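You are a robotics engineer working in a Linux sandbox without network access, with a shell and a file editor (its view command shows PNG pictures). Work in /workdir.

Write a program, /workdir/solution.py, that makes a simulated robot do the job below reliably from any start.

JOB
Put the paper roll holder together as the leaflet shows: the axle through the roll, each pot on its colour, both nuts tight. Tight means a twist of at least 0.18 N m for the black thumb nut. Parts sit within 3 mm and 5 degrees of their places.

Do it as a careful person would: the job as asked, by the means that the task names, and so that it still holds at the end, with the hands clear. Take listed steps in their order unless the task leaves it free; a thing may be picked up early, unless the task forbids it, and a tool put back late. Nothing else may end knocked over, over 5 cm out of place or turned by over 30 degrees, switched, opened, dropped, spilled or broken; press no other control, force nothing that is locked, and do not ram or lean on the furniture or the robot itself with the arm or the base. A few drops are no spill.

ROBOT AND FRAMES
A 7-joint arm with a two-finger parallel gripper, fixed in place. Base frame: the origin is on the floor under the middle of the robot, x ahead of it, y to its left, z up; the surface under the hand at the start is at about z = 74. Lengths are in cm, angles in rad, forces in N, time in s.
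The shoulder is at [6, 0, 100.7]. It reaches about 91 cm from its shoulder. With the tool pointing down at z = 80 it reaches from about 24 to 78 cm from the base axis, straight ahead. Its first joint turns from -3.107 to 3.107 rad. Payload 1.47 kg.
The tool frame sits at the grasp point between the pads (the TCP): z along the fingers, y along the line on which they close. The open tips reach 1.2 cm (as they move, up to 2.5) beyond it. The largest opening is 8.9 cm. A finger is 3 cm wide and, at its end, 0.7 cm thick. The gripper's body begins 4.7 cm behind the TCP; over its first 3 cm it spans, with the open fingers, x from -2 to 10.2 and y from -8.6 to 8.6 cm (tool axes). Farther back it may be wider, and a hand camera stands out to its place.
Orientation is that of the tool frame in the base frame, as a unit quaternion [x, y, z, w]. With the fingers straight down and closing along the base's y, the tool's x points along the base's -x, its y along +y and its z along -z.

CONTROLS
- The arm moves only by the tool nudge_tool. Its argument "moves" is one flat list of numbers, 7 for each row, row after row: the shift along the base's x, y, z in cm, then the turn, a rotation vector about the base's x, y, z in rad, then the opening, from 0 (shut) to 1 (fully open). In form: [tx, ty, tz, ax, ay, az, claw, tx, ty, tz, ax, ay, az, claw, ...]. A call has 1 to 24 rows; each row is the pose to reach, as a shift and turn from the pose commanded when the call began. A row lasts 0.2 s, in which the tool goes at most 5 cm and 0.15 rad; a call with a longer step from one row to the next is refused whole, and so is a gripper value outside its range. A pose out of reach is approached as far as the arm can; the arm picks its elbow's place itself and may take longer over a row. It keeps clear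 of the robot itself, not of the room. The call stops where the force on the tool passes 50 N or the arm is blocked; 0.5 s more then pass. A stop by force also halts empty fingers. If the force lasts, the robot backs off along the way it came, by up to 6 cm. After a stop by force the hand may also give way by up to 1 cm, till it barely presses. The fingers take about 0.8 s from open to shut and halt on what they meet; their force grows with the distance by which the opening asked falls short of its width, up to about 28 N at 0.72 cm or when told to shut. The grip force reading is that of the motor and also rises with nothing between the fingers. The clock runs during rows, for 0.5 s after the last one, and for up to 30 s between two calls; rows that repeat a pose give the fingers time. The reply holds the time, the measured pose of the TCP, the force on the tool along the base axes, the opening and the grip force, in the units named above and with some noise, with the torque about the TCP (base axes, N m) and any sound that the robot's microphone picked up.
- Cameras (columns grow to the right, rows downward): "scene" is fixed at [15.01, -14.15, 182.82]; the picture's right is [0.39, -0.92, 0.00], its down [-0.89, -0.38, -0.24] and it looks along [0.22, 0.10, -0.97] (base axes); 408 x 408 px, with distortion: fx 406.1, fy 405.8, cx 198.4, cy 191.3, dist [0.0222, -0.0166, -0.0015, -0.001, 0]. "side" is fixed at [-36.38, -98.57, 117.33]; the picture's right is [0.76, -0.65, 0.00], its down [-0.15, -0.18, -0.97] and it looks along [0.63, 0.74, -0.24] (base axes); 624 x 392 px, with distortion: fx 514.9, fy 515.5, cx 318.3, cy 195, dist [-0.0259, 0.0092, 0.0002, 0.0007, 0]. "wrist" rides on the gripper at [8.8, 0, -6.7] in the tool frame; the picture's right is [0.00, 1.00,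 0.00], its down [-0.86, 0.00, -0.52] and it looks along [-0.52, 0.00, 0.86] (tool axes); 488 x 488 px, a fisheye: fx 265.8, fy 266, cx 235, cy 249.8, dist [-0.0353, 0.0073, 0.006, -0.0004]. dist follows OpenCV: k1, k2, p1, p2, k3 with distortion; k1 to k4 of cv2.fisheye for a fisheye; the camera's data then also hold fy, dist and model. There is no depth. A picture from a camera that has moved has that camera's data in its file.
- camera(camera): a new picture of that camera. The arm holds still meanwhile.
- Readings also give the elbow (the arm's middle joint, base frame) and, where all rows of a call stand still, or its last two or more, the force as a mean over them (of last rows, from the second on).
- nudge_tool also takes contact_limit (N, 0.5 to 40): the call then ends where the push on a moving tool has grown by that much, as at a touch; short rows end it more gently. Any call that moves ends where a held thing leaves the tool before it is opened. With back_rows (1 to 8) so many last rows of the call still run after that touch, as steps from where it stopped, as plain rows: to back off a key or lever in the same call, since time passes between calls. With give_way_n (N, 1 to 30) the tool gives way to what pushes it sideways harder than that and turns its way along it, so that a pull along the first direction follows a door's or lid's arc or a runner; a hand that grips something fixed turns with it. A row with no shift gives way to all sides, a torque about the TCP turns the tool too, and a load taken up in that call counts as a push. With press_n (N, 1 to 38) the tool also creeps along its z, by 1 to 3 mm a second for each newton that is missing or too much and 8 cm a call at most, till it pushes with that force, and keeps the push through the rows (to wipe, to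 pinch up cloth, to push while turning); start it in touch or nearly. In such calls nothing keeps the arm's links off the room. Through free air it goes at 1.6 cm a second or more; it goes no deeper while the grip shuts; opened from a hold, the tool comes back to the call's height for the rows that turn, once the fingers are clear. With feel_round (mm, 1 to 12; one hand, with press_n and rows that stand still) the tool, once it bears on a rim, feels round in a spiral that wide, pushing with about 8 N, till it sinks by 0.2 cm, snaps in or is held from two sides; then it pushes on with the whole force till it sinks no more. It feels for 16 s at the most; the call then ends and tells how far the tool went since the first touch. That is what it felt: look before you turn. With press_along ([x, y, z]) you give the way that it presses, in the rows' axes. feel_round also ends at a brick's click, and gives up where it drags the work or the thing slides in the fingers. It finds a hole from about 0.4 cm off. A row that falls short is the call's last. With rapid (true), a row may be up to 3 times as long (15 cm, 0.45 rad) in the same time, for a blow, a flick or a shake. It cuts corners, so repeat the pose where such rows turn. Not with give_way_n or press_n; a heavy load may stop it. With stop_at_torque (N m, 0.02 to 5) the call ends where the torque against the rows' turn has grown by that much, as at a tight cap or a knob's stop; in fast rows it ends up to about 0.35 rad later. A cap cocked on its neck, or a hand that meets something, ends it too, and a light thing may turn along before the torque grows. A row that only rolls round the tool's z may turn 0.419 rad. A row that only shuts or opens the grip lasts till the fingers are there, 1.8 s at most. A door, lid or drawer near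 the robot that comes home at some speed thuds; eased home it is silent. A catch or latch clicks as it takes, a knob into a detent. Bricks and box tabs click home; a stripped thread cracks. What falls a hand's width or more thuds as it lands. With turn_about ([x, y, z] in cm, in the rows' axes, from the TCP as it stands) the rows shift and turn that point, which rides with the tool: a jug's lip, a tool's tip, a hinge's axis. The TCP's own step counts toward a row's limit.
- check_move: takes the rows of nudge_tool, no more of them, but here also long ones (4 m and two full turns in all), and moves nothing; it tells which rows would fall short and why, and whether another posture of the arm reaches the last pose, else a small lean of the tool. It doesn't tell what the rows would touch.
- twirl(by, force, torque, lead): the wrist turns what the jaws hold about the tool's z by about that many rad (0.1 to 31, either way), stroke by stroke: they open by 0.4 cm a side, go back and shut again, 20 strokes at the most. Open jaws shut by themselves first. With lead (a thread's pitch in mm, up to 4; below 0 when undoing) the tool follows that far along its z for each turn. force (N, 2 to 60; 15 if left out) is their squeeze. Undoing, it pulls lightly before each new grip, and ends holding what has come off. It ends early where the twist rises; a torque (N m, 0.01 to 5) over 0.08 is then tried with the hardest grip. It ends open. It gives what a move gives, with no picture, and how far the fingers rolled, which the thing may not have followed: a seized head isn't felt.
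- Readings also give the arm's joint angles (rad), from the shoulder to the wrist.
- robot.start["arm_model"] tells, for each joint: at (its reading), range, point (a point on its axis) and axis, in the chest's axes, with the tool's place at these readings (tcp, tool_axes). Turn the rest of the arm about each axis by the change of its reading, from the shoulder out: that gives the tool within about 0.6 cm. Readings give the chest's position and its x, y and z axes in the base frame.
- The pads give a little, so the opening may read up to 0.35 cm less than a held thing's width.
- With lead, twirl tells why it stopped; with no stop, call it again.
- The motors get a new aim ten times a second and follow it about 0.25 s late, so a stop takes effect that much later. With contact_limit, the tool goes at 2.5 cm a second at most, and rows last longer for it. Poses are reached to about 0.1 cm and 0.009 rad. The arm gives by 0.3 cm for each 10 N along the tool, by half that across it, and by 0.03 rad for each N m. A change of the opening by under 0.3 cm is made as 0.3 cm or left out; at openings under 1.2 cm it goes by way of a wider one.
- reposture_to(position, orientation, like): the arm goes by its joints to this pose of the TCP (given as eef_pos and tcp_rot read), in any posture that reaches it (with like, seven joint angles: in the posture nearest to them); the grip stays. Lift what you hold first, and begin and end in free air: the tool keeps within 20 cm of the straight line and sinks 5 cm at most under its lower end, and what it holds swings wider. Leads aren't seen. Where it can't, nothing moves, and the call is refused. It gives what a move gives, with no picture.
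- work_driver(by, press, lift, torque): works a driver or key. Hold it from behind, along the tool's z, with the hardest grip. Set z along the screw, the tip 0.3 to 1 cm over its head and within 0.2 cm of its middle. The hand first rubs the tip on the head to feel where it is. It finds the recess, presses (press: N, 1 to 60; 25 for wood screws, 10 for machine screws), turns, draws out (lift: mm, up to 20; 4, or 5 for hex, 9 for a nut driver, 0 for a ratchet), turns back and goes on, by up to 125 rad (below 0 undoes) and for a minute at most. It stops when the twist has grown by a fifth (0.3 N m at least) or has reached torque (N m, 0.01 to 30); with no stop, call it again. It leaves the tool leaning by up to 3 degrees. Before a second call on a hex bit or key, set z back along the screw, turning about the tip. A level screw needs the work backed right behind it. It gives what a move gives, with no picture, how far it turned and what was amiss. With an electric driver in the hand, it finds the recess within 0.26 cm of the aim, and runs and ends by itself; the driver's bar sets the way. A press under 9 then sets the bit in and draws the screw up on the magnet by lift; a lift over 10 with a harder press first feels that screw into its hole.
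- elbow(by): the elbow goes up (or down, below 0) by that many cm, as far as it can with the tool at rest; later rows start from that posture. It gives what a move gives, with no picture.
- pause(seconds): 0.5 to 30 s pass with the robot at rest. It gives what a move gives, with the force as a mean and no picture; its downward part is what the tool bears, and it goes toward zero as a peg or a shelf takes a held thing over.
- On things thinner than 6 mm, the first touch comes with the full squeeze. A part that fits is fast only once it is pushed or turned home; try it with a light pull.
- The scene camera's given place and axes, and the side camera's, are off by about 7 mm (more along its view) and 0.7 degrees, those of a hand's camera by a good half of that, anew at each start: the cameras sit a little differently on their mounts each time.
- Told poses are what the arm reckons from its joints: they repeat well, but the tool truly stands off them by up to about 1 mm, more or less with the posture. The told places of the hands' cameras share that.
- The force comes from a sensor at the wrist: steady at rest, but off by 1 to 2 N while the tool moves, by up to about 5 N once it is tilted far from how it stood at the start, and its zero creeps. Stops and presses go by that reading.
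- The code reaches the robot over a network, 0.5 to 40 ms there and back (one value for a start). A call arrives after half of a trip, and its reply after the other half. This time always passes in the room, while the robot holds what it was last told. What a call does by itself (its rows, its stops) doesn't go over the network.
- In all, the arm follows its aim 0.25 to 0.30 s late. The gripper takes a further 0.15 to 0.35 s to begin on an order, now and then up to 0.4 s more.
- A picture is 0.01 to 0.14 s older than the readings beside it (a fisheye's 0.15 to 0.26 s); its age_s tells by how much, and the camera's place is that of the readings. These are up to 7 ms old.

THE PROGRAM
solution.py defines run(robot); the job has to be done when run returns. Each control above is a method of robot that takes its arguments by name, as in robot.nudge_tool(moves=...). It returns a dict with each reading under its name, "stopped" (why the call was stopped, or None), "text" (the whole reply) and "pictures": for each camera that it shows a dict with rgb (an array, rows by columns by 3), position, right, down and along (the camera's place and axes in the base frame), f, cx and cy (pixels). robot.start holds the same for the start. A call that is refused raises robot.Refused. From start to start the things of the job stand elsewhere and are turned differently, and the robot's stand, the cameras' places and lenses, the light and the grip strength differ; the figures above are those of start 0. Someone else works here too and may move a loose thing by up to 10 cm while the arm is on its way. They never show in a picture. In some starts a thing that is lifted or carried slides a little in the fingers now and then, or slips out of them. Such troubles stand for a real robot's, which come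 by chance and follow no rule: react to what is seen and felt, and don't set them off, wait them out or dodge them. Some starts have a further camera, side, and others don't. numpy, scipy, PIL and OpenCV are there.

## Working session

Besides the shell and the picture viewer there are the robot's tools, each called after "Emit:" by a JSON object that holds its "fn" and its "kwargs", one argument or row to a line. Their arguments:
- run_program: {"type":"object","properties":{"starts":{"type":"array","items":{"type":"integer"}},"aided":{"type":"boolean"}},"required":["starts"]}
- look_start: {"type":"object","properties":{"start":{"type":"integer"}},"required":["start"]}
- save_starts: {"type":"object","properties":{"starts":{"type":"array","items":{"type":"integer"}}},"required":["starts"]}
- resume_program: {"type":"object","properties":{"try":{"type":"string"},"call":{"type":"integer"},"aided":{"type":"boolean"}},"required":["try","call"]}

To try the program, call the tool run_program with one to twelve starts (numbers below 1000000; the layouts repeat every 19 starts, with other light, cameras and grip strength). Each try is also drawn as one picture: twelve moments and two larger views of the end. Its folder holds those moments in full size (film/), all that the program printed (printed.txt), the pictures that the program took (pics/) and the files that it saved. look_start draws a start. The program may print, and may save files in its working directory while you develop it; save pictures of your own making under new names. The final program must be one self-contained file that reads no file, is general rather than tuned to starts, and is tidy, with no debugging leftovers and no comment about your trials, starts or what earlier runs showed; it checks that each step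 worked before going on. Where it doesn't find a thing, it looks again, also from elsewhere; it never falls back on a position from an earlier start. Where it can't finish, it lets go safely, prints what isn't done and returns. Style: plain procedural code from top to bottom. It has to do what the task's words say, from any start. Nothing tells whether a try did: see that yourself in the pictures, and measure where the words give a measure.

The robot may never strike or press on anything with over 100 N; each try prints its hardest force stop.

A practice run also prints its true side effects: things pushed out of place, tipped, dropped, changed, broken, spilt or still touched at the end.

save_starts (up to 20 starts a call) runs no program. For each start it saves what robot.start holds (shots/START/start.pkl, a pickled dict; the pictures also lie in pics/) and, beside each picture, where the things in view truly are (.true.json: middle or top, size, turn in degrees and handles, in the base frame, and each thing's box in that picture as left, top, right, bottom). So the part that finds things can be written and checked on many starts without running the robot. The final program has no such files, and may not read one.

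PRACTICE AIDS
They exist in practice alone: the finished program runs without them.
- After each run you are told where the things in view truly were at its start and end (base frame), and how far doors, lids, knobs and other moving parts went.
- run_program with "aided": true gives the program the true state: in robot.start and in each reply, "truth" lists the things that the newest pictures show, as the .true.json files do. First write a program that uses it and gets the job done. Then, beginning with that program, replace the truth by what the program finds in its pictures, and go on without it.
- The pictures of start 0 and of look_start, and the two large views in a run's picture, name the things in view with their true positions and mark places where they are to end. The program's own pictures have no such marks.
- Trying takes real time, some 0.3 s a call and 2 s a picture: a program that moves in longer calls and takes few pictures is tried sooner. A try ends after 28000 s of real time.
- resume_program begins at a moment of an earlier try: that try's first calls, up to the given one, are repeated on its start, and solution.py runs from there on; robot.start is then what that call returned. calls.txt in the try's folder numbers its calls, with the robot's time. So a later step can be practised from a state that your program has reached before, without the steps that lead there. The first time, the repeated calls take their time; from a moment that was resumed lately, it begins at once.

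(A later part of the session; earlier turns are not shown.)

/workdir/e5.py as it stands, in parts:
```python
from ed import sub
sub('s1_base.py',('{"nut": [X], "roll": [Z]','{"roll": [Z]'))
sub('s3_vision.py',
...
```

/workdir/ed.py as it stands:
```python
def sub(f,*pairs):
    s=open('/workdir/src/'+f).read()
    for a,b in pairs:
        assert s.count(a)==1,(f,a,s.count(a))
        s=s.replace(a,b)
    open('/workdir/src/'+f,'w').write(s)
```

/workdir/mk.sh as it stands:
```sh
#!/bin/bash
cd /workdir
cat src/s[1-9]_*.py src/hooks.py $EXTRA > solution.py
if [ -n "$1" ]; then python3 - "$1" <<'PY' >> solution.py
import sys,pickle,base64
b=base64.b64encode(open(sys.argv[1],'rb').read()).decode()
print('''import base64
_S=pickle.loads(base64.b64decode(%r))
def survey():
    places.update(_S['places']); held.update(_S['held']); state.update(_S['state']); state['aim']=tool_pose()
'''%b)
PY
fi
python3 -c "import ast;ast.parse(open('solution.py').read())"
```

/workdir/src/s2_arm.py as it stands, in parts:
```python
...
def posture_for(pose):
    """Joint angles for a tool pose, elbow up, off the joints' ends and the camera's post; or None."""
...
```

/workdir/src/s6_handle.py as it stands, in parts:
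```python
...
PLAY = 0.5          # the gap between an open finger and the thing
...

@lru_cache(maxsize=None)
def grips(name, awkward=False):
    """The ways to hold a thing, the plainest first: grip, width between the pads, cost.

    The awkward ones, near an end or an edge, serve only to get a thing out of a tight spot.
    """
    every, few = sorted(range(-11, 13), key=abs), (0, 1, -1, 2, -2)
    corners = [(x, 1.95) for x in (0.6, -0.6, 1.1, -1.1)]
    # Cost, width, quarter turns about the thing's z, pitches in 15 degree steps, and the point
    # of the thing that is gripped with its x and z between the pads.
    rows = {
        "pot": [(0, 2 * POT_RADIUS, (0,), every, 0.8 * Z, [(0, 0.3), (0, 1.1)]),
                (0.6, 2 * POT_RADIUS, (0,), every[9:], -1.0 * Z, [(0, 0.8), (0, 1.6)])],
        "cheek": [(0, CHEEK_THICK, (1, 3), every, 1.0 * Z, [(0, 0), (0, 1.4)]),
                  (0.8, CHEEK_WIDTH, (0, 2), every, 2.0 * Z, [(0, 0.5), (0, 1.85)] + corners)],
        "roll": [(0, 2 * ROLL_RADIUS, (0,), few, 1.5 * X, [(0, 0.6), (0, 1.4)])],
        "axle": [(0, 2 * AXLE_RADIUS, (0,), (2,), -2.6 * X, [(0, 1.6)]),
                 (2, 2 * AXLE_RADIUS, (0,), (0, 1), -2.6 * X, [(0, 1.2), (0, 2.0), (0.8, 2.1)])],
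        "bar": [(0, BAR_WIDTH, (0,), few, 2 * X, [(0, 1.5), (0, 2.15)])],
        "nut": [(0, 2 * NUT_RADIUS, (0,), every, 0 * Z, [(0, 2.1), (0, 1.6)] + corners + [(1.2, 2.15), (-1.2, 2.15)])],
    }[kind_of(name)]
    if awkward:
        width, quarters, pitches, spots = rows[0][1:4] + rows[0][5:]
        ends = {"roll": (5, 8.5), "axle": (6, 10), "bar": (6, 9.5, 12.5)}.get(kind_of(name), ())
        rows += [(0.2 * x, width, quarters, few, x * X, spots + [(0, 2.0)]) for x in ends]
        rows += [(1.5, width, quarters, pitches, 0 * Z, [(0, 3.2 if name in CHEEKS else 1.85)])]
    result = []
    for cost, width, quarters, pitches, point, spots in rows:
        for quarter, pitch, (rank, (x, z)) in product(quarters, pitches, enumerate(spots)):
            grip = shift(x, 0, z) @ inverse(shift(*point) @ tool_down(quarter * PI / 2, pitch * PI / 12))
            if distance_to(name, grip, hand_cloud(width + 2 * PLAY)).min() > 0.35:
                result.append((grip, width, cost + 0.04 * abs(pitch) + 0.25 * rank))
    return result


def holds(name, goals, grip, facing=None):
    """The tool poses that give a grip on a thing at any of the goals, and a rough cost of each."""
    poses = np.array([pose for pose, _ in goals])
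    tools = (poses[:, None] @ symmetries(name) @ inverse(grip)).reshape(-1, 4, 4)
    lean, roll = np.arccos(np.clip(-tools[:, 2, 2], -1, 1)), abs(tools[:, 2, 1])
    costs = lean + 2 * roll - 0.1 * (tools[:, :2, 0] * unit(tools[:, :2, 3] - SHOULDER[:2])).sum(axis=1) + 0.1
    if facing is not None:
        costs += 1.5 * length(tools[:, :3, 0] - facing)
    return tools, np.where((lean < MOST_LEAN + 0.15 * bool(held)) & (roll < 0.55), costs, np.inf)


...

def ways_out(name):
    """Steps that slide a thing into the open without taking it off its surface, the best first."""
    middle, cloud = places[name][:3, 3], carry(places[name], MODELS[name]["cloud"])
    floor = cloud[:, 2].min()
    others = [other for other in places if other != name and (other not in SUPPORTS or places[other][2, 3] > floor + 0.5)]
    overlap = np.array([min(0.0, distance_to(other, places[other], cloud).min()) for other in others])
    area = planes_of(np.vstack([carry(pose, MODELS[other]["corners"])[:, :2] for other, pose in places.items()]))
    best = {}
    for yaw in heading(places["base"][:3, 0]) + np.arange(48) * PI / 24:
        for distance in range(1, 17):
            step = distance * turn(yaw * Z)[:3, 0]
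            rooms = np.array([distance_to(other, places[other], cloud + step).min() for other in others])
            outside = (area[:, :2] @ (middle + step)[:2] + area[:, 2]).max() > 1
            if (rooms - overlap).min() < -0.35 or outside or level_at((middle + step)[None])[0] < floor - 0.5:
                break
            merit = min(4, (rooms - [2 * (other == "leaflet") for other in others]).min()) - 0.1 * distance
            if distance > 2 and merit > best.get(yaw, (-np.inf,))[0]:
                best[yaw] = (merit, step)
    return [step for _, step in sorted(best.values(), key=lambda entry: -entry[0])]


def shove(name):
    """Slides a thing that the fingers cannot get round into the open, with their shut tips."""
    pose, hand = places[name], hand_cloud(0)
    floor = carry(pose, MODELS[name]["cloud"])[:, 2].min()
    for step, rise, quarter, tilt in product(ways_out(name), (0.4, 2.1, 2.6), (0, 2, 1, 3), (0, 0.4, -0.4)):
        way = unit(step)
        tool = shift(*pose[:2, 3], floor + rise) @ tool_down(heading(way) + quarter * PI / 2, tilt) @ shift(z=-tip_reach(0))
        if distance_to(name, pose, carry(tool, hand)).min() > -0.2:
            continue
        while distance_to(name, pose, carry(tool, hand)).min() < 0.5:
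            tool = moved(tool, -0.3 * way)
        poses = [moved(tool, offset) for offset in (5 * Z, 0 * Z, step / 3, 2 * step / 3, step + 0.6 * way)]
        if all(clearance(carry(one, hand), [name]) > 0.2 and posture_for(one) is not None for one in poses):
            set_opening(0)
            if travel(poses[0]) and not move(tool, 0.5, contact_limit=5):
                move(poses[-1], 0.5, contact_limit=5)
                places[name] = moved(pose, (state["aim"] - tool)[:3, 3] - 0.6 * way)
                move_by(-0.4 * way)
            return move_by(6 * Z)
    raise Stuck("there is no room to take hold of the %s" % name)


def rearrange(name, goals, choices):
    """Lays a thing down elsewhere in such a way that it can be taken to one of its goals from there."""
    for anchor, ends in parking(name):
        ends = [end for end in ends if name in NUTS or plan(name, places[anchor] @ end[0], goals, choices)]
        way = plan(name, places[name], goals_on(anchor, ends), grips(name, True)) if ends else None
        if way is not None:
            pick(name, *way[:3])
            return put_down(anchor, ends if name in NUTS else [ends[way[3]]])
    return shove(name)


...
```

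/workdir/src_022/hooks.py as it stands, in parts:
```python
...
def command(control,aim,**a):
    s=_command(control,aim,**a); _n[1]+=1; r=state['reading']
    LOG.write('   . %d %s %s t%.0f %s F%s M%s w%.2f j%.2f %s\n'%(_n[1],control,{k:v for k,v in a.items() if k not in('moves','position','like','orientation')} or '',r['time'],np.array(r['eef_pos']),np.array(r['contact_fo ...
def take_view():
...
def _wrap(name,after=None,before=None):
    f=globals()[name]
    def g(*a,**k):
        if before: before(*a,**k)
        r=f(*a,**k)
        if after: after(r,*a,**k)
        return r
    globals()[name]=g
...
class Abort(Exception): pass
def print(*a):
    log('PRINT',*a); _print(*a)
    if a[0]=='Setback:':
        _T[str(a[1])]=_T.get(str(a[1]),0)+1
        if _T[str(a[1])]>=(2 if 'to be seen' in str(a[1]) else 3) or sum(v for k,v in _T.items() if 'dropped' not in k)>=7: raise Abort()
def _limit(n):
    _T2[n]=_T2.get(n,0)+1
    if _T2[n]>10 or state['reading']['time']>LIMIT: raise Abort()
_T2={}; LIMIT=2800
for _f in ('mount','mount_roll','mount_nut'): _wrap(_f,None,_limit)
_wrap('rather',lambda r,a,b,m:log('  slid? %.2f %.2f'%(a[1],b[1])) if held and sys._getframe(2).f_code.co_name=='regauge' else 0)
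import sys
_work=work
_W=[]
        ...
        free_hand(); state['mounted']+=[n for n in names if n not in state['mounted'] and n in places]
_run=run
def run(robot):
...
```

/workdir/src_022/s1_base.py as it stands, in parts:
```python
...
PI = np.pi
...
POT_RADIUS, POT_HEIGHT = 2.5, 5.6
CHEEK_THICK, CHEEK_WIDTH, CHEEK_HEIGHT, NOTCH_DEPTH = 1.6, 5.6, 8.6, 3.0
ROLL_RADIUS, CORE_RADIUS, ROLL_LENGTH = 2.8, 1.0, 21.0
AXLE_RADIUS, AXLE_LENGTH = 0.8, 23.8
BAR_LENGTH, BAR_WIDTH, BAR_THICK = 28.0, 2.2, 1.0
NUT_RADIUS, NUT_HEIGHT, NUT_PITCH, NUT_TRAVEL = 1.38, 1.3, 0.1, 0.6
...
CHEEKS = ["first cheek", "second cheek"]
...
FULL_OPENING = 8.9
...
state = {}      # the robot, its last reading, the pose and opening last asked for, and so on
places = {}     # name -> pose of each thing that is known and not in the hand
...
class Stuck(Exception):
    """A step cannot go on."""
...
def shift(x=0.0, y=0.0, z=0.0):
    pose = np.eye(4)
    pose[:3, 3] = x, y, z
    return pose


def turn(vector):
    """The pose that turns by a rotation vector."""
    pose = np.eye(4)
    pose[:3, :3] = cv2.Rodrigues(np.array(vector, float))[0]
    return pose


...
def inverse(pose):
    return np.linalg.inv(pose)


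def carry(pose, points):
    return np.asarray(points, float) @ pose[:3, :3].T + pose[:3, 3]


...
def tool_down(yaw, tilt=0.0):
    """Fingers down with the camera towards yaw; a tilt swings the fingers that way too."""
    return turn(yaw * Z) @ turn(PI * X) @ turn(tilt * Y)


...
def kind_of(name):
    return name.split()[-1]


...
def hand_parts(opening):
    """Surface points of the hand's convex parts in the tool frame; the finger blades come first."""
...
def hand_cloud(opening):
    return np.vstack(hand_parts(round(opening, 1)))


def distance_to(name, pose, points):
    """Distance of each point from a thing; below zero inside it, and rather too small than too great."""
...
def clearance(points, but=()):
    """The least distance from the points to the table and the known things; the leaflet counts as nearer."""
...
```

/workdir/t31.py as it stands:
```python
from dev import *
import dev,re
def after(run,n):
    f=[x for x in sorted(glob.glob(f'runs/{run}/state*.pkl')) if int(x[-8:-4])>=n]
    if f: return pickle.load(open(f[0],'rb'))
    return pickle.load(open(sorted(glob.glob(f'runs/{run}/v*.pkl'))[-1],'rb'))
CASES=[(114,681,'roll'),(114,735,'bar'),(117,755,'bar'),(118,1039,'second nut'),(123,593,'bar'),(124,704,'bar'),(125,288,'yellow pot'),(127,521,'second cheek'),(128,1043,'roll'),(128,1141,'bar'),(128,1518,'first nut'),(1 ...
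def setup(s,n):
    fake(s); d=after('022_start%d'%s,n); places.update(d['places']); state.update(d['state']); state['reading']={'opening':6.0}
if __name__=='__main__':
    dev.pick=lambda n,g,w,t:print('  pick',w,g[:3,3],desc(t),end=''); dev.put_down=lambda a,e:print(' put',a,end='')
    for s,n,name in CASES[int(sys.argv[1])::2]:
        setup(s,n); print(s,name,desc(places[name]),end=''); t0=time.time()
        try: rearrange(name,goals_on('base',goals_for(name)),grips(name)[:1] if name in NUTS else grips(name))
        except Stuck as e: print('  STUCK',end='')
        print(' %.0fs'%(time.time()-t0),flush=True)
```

```bash
cd /workdir && python3 - <<'E'
s=open('src/s6_handle.py').read()
a=s.index('def ways_out'); b=s.index('def rearrange')
open('shove_unused.txt','w').write(s[a:b])
s=s[:a]+s[b:]
s=s.replace('''    return shove(name)
''','''    raise Stuck("there is no room to take hold of the %s" % name)
''')
a=s.index('@lru_cache(maxsize=None)\ndef grips'); b=s.index('def holds')
s=s[:a]+'''@lru_cache(maxsize=None)
def grips(name, awkward=False):
    """The ways to hold a thing, the plainest first: grip, width between the pads, cost.

    The awkward ones, near an end or an edge, serve only to get a thing out of a tight spot.
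    """
    every, few = sorted(range(-11, 13), key=abs), (0, 1, -1, 2, -2)
    corners = [(x, 1.95) for x in (0.6, -0.6, 1.1, -1.1)]
    # Cost, width, the frame in the thing that is gripped, quarter turns about its z, pitches in
    # 15 degree steps, and the x and z of its origin between the pads.
    rows = {
        "pot": [(0, 2 * POT_RADIUS, shift(z=0.8), (0,), every, [(0, 0.3), (0, 1.1)]),
                (0.6, 2 * POT_RADIUS, shift(z=-1), (0,), every[9:], [(0, 0.8), (0, 1.6)])],
        "cheek": [(0, CHEEK_THICK, shift(z=1), (1, 3), every, [(0, 0), (0, 1.4)]),
                  (0.8, CHEEK_WIDTH, shift(z=2), (0, 2), every, [(0, 0.5), (0, 1.85)] + corners)],
        "roll": [(0, 2 * ROLL_RADIUS, shift(1.5), (0,), few, [(0, 0.6), (0, 1.4)])],
        "axle": [(0, 2 * AXLE_RADIUS, shift(-2.6), (0,), (2,), [(0, 1.6)]),
                 (2, 2 * AXLE_RADIUS, shift(-2.6), (0,), (0, 1), [(0, 1.2), (0, 2.0), (0.8, 2.1)])],
        "bar": [(0, BAR_WIDTH, shift(2), (0,), few, [(0, 1.5), (0, 2.15)])],
        "nut": [(0, 2 * NUT_RADIUS, shift(), (0,), every, [(0, 2.1), (0, 1.6)] + corners + [(1.2, 2.15), (-1.2, 2.15)])],
    }[kind_of(name)]
    if awkward:
        _, width, _, quarters, pitches, spots = rows[0]
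        ends = {"roll": (5, 8.5), "axle": (6, 10), "bar": (6, 9.5, 12.5)}.get(kind_of(name), ())
        rows += [(0.2 * x, width, shift(x), quarters, few, spots + [(0, 2.0)]) for x in ends]
        rows += [(1.5, width, shift(), quarters, pitches, [(0, 3.2 if name in CHEEKS else 1.85)])]
        rows += [(4, CHEEK_HEIGHT, shift(0, y) @ turn(PI / 2 * X), (0, 2), (6, -6), [(0, 0.9)])
                 for y in (-1, 1) if name in CHEEKS]
    result = []
    for cost, width, frame, quarters, pitches, spots in rows:
        for quarter, pitch, (rank, (x, z)) in product(quarters, pitches, enumerate(spots)):
            grip = shift(x, 0, z) @ inverse(frame @ tool_down(quarter * PI / 2, pitch * PI / 12))
            if distance_to(name, grip, hand_cloud(width + 2 * PLAY)).min() > min(0.35, (FULL_OPENING - width) / 3):
                result.append((grip, width, cost + 0.04 * abs(pitch) + 0.25 * rank))
    return result


'''+s[b:]
open('src/s6_handle.py','w').write(s)
from ed import sub
sub('s1_base.py',('hand_parts(round(opening, 1)))','hand_parts(round(min(opening, FULL_OPENING), 1)))'))
E
sed -i 's/CASES\[int(sys.argv\[1\])::2\]/[CASES[int(i)] for i in sys.argv[1:]]/' t31.py; OMP_NUM_THREADS=1 python3 t31.py 7 0 4 12; ls runs/022_start127/state05*; grep -n '' runs/022_start127/calls.txt | sed -n '529,534p' | cut -c1-100; grep -A3 '^\[530 ' runs/022_start127/log.txt | cut -c1-120 | head -5; grep -B3 '^\[530 ' runs/022_start127/log.txt | cut -c1-120 | head -4
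```

```text
127 second cheek [ 44.85 -16.04  75.84] yaw86.9 tilt89.3  STUCK 16s
114 roll [45.55 27.71 78.08] yaw-4.0 tilt2.2  pick 5.6 [-4.33 -0.   -0.5 ] [41.53 28.44 79.6 ] yaw167.6 tilt148.8 put roll board 1s
123 bar [40.49 30.67 74.5 ] yaw1.1 tilt0.0  pick 2.2 [-12.5    0.     2.15] [27.99 30.43 76.66] yaw-178.9 tilt180.0 put roll board 0s
129 roll [49.75  7.22 81.79] yaw79.0 tilt15.3  pick 5.6 [-1.5  0.   1.4] [49.96  8.28 83.54] yaw79.0 tilt164.7 put roll board 0s
runs/022_start127/state0530.pkl
runs/022_start127/state0550.pkl
runs/022_start127/state0561.pkl
529:529 853.2 s camera
530:530 856.3 s reposture_to
531:531 859.2 s reposture_to
532:532 860.2 s pause
533:533 860.3 s camera
534:534 862.9 s reposture_to
[530 t860 c236] measure base True 0.97 [41.75  3.45 76.32] yaw-95.1 tilt0.1 ERR[-0.05 -0.05  0.22] y-95.0 t0
[530 t860 c236] ==== STEP second cheek
   . 531 reposture_to  t863 [45.96 -0.34 93.58] F[ 0.6  0.1 -0.7] M[-0.03  0.09  0.01] w2.59 j-1.57 
   . 532 reposture_to  t864 [ 44.81 -14.26  88.5 ] F[ 0.8  0.1 -0.8] M[-0.01  0.11  0.01] w2.59 j-1.91 
   . 533 nudge_tool  t866 [ 44.84 -14.32  86.12] F[ 1.1 -0.1 -0.6] M[0.02 0.17 0.  ] w2.59 j-1.92 
   . 527 reposture_to  t856 [38.54  4.82 98.9 ] F[ 0.9 -0.2 -0.6] M[0.01 0.12 0.01] w2.59 j0.67 
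   . 528 reposture_to  t859 [41.76 12.25 98.49] F[ 0.9  0.1 -0.6] M[-0.02  0.13  0.01] w2.59 j-1.23 
   . 530 view v089
[530 t860 c236] measure base True 0.97 [41.75  3.45 76.32] yaw-95.1 tilt0.1 ERR[-0.05 -0.05  0.22] y-95.0 t0
```

```bash
cd /workdir && cat > t36.py <<'E'
from t31 import *
setup(127,521); n='second cheek'; p=places[n]; print(p[:3,:3])
for g,w,c in grips(n,True):
    if w>8:
        t=p@inverse(g); H=carry(t,hand_cloud(8.9))
        print(t[:3,3],'z',t[:3,2],'x',t[:3,0],'cost',holds(n,[(p,5*Z)],g)[1],'clear %.2f'%clearance(H,[n]),{o:round(distance_to(o,places[o],H).min(),2) for o in ('base','parts board','blue pot')},posture_for(t) is not None)
E
python3 t36.py
```

```text
[[ 0.02  0.01 -1.  ]
 [ 0.34  0.94  0.02]
 [ 0.94 -0.34  0.01]]
[ 44.82 -17.28  75.34] z [0.02 0.34 0.94] x [-0.01 -0.94  0.34] cost [inf] clear -27.54 {'base': np.float64(2.19), 'parts board': np.float64(-0.9), 'blue pot': np.float64(5.35)} False
[ 44.85 -16.67  77.03] z [-0.02 -0.34 -0.94] x [ 0.01  0.94 -0.34] cost [0.51] clear -0.79 {'base': np.float64(1.54), 'parts board': np.float64(-0.02), 'blue pot': np.float64(-0.79)} True
[ 44.85 -16.67  77.03] z [-0.02 -0.34 -0.94] x [-0.01 -0.94  0.34] cost [0.44] clear -0.02 {'base': np.float64(1.54), 'parts board': np.float64(-0.02), 'blue pot': np.float64(1.14)} True
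[ 44.82 -17.28  75.34] z [0.02 0.34 0.94] x [ 0.01  0.94 -0.34] cost [inf] clear -27.54 {'base': np.float64(2.19), 'parts board': np.float64(-0.9), 'blue pot': np.float64(5.35)} False
[ 44.84 -15.41  74.65] z [0.02 0.34 0.94] x [-0.01 -0.94  0.34] cost [inf] clear -28.23 {'base': np.float64(0.32), 'parts board': np.float64(-0.21), 'blue pot': np.float64(3.49)} False
[ 44.88 -14.79  76.34] z [-0.02 -0.34 -0.94] x [ 0.01  0.94 -0.34] cost [0.51] clear -0.42 {'base': np.float64(0.01), 'parts board': np.float64(0.25), 'blue pot': np.float64(-0.27)} True
[ 44.88 -14.79  76.34] z [-0.02 -0.34 -0.94] x [-0.01 -0.94  0.34] cost [0.44] clear -0.04 {'base': np.float64(0.01), 'parts board': np.float64(0.25), 'blue pot': np.float64(-0.04)} True
[ 44.84 -15.41  74.65] z [0.02 0.34 0.94] x [ 0.01  0.94 -0.34] cost [inf] clear -28.23 {'base': np.float64(0.32), 'parts board': np.float64(-0.21), 'blue pot': np.float64(3.49)} False
```

```bash
cd /workdir && python3 - <<'E'
from ed import sub
sub('s6_handle.py',('(6, -6), [(0, 0.9)])','(6, -6), [(0, 0.9), (0, 1.2)])'))
s=open('src/hooks.py').read()
a=s.index("    if a[0]=='Setback:':"); b=s.index("_wrap('rather'")
s=s[:a]+'''def _limit(n):
    if state['reading']['time']>LIMIT: raise Abort()
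LIMIT=4500
for _f in ('mount','mount_roll','mount_nut'): _wrap(_f,None,_limit)
'''+s[b:]
a=s.index("_work=work"); b=s.index("_run=run")
s=s[:a]+s[b:]
s=s.replace("r['joint angles'][6],(","r['joint angles'][6],'J%s '%np.array(r['joint angles'][:6])+(").replace("state.update(_S","state.update(_S")
open('src/hooks.py','w').write(s)
E
OMP_NUM_THREADS=1 python3 t31.py 7; echo 'def mount_roll(n): raise Abort()' > src/stop_roll.py; EXTRA=src/stop_roll.py ./mk.sh runs/022_start127/state0530.pkl
```

```text
127 second cheek [ 44.85 -16.04  75.84] yaw86.9 tilt89.3  pick 8.6 [-1.  -0.   1.2] [ 44.85 -16.57  77.31] yaw-90.9 tilt160.0 put parts board 9s
```

Emit:
{"fn": "resume_program", "kwargs": {
  "try": "runs/022_start127",
  "call": 533,
  "aided": true
}}

```text
start 127: the program ran to its end; ended at 1001 s after 84 calls; force stops 0; side effects: none; picture: runs/024_start127/film.png
truly, at the start (base frame, cm): roll holder base middle [42.2, 2.0, 76.1], turned -97.0 degrees; slotted holder cheek middle [41.6, -21.9, 78.9], turned -90.0 degrees; slotted holder cheek middle [52.6, -21.9, 78.9], turned -90.0 degrees; green crayon pot middle [49.6, -34.2, 78.6], turned 10.0 degrees; red crayon pot middle [33.7, -41.4, 78.6], turned 77.0 degrees; blue crayon pot middle [69.4, -29.4, 76.5], turned -88.0 degrees; yellow crayon pot middle [60.1, -40.2, 78.6], turned 20.0 degrees; drawing paper roll middle [48.3, 42.1, 78.0], turned -3.0 degrees; wooden roll axle middle [47.9, 33.9, 77.6], turned -3.0 degrees; paper guide bar middle [47.6, 26.9, 77.1], turned -3.0 degrees; black thumb nut middle [31.9, -26.2, 76.4], turned 139.0 degrees; black thumb nut middle [31.7, -20.5, 76.4], turned 101.0 degrees; paper roll board middle [48.0, 34.9, 75.6], turned -93.0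 degrees; paper roll holder leaflet middle [75.0, 2.5, 87.3], turned -90.0 degrees
truly, at the end (base frame, cm): roll holder base middle [41.8, 3.5, 76.1], turned -95.0 degrees; slotted holder cheek middle [42.9, 15.4, 79.1], turned -95.0 degrees; slotted holder cheek middle [40.7, -8.5, 79.1], turned 85.0 degrees; green crayon pot middle [49.0, -0.8, 78.1], turned 118.0 degrees; red crayon pot middle [50.4, 13.1, 78.1], turned 163.0 degrees; blue crayon pot middle [48.4, -7.8, 78.1], turned -72.0 degrees; yellow crayon pot middle [49.7, 6.1, 78.1], turned 95.0 degrees; drawing paper roll middle [48.3, 42.1, 78.0], turned -3.0 degrees; wooden roll axle middle [47.9, 33.9, 77.6], turned -3.0 degrees; paper guide bar middle [47.6, 26.9, 77.1], turned -3.0 degrees; black thumb nut middle [32.0, -27.5, 76.4], turned 139.0 degrees; black thumb nut middle [31.9, -21.8, 76.4], turned 100.0 degrees; holder parts board middle [46.8, -31.0, 74.9], turned -90.0 degrees; paper roll holder leaflet middle [75.0, 2.5, 87.3], turned -90.0 degrees
Setback: the second cheek slipped out of the fingers
ABORT
```

```bash
cd /workdir && grep -v '^   \. ' runs/024_start127/log.txt | cut -c1-140 | grep -v 'recheck base'; grep -A16 'pick second cheek 8.6' runs/024_start127/log.txt | cut -c1-120 | sed -n '5,16p'
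```

```text
[0 t860 c1] ==== STEP second cheek
[11 t874 c10] measure second cheek True 0.82 [ 44.86 -16.07  75.88] yaw88.1 tilt89.7 ERR[-0.04  0.03  0.08] y90.0 t90
[11 t874 c10] rearrange second cheek
[11 t874 c18] pick second cheek 8.6 [-1.  -0.   1.2] [ 44.86 -16.59  77.35] hd-91 lean20
[24 t904 c19]  regauge second cheek [-1.04  0.11  1.27] ERR[-0.02  0.09  0.07] y89.0 t90
[25 t907 c19] PRINT Setback: the second cheek slipped out of the fingers
[25 t907 c19] free_hand
[34 t920 c19] measure base True 0.96 [41.76  3.45 76.31] yaw-95.2 tilt0.1 ERR[-0.04 -0.05  0.21] y-95.0 t0
[34 t920 c19] ==== STEP second cheek
[44 t938 c28] measure second cheek True 0.81 [ 45.78 -18.92  76.67] yaw-22.7 tilt90.0 ERR[-0.02 -0.02  0.07] y70.0 t90
[44 t938 c29] pick second cheek 5.6 [-1.13 -0.    2.95] [ 43.37 -18.44  78.66] hd169 lean30
[58 t965 c29]  regauge second cheek [-1.13  0.04  2.92] ERR[0.04 0.11 0.12] y-63.0 t90
[67 t976 c32]   slid? 0.84 0.83
[67 t976 c32]  regauge second cheek [-1.12  0.04  2.9 ] ERR[-0.01  0.12  0.1 ] y85.0 t1
[68 t980 c33] brought second cheek [40.95 -6.46 81.56] hd-95 lean60
[70 t984 c33] lower short 0.06
[70 t984 c33] sink True
[70 t984 c33] release
[72 t988 c33] ==== STEP second cheek
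[82 t1001 c35] measure second cheek True 0.92 [40.69 -8.46 79.18] yaw84.8 tilt0.1 ERR[-0.01  0.04  0.08] y85.0 t0
[82 t1001 c35] DONE second cheek
[82 t1001 c35] ABORT
   . 15 nudge_tool  t895 [ 44.89 -14.47  82.93] F[ 0.7  0.  -1.1] M[-0.07  0.1  -0.04] w8.88 j1.85 J[-0.39  0.04  0.16  
   . 17 view v002
   . 18 nudge_tool  t897 [ 44.88 -15.12  81.09] F[ 0.7  0.1 -0.7] M[-0.07  0.1  -0.03] w8.88 j1.89 J[-0.4   0.09  0.14  
   . 19 nudge_tool {'contact_limit': 6} t899 [ 44.82 -16.52  77.36] F[ 0.8  0.  -0.5] M[-0.05  0.11 -0.03] w8.88 j1.98 J
   . 20 nudge_tool  t901 [ 44.83 -16.53  77.39] F[ 0.6  0.2 -0.4] M[-0.05  0.09 -0.02] w8.59 j1.98 J[-0.41  0.2   0.09  
   . 21 nudge_tool  t902 [ 44.83 -16.56  79.37] F[ 0.9  0.2 -1.2] M[-0.09  0.12 -0.04] w8.59 j1.92 J[-0.41  0.14  0.11  
   . 22 nudge_tool  t903 [ 44.86 -16.54  81.33] F[ 0.9 -0.1 -1.1] M[-0.04  0.1  -0.03] w8.59 j1.85 J[-0.41  0.09  0.12  
   . 24 view v003
[24 t904 c19]  regauge second cheek [-1.04  0.11  1.27] ERR[-0.02  0.09  0.07] y89.0 t90
   . 25 nudge_tool  t905 [ 44.82 -16.56  83.  ] F[ 0.9  0.2 -1. ] M[-0.11  0.13 -0.05] w8.57 j1.81 J[-0.41  0.04  0.13  
[25 t907 c19] PRINT Setback: the second cheek slipped out of the fingers
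[25 t907 c19] free_hand
```

```bash
cd /workdir && ./mk.sh && rm -rf src_025 && cp -r src src_025
```

```text
(no output)
```

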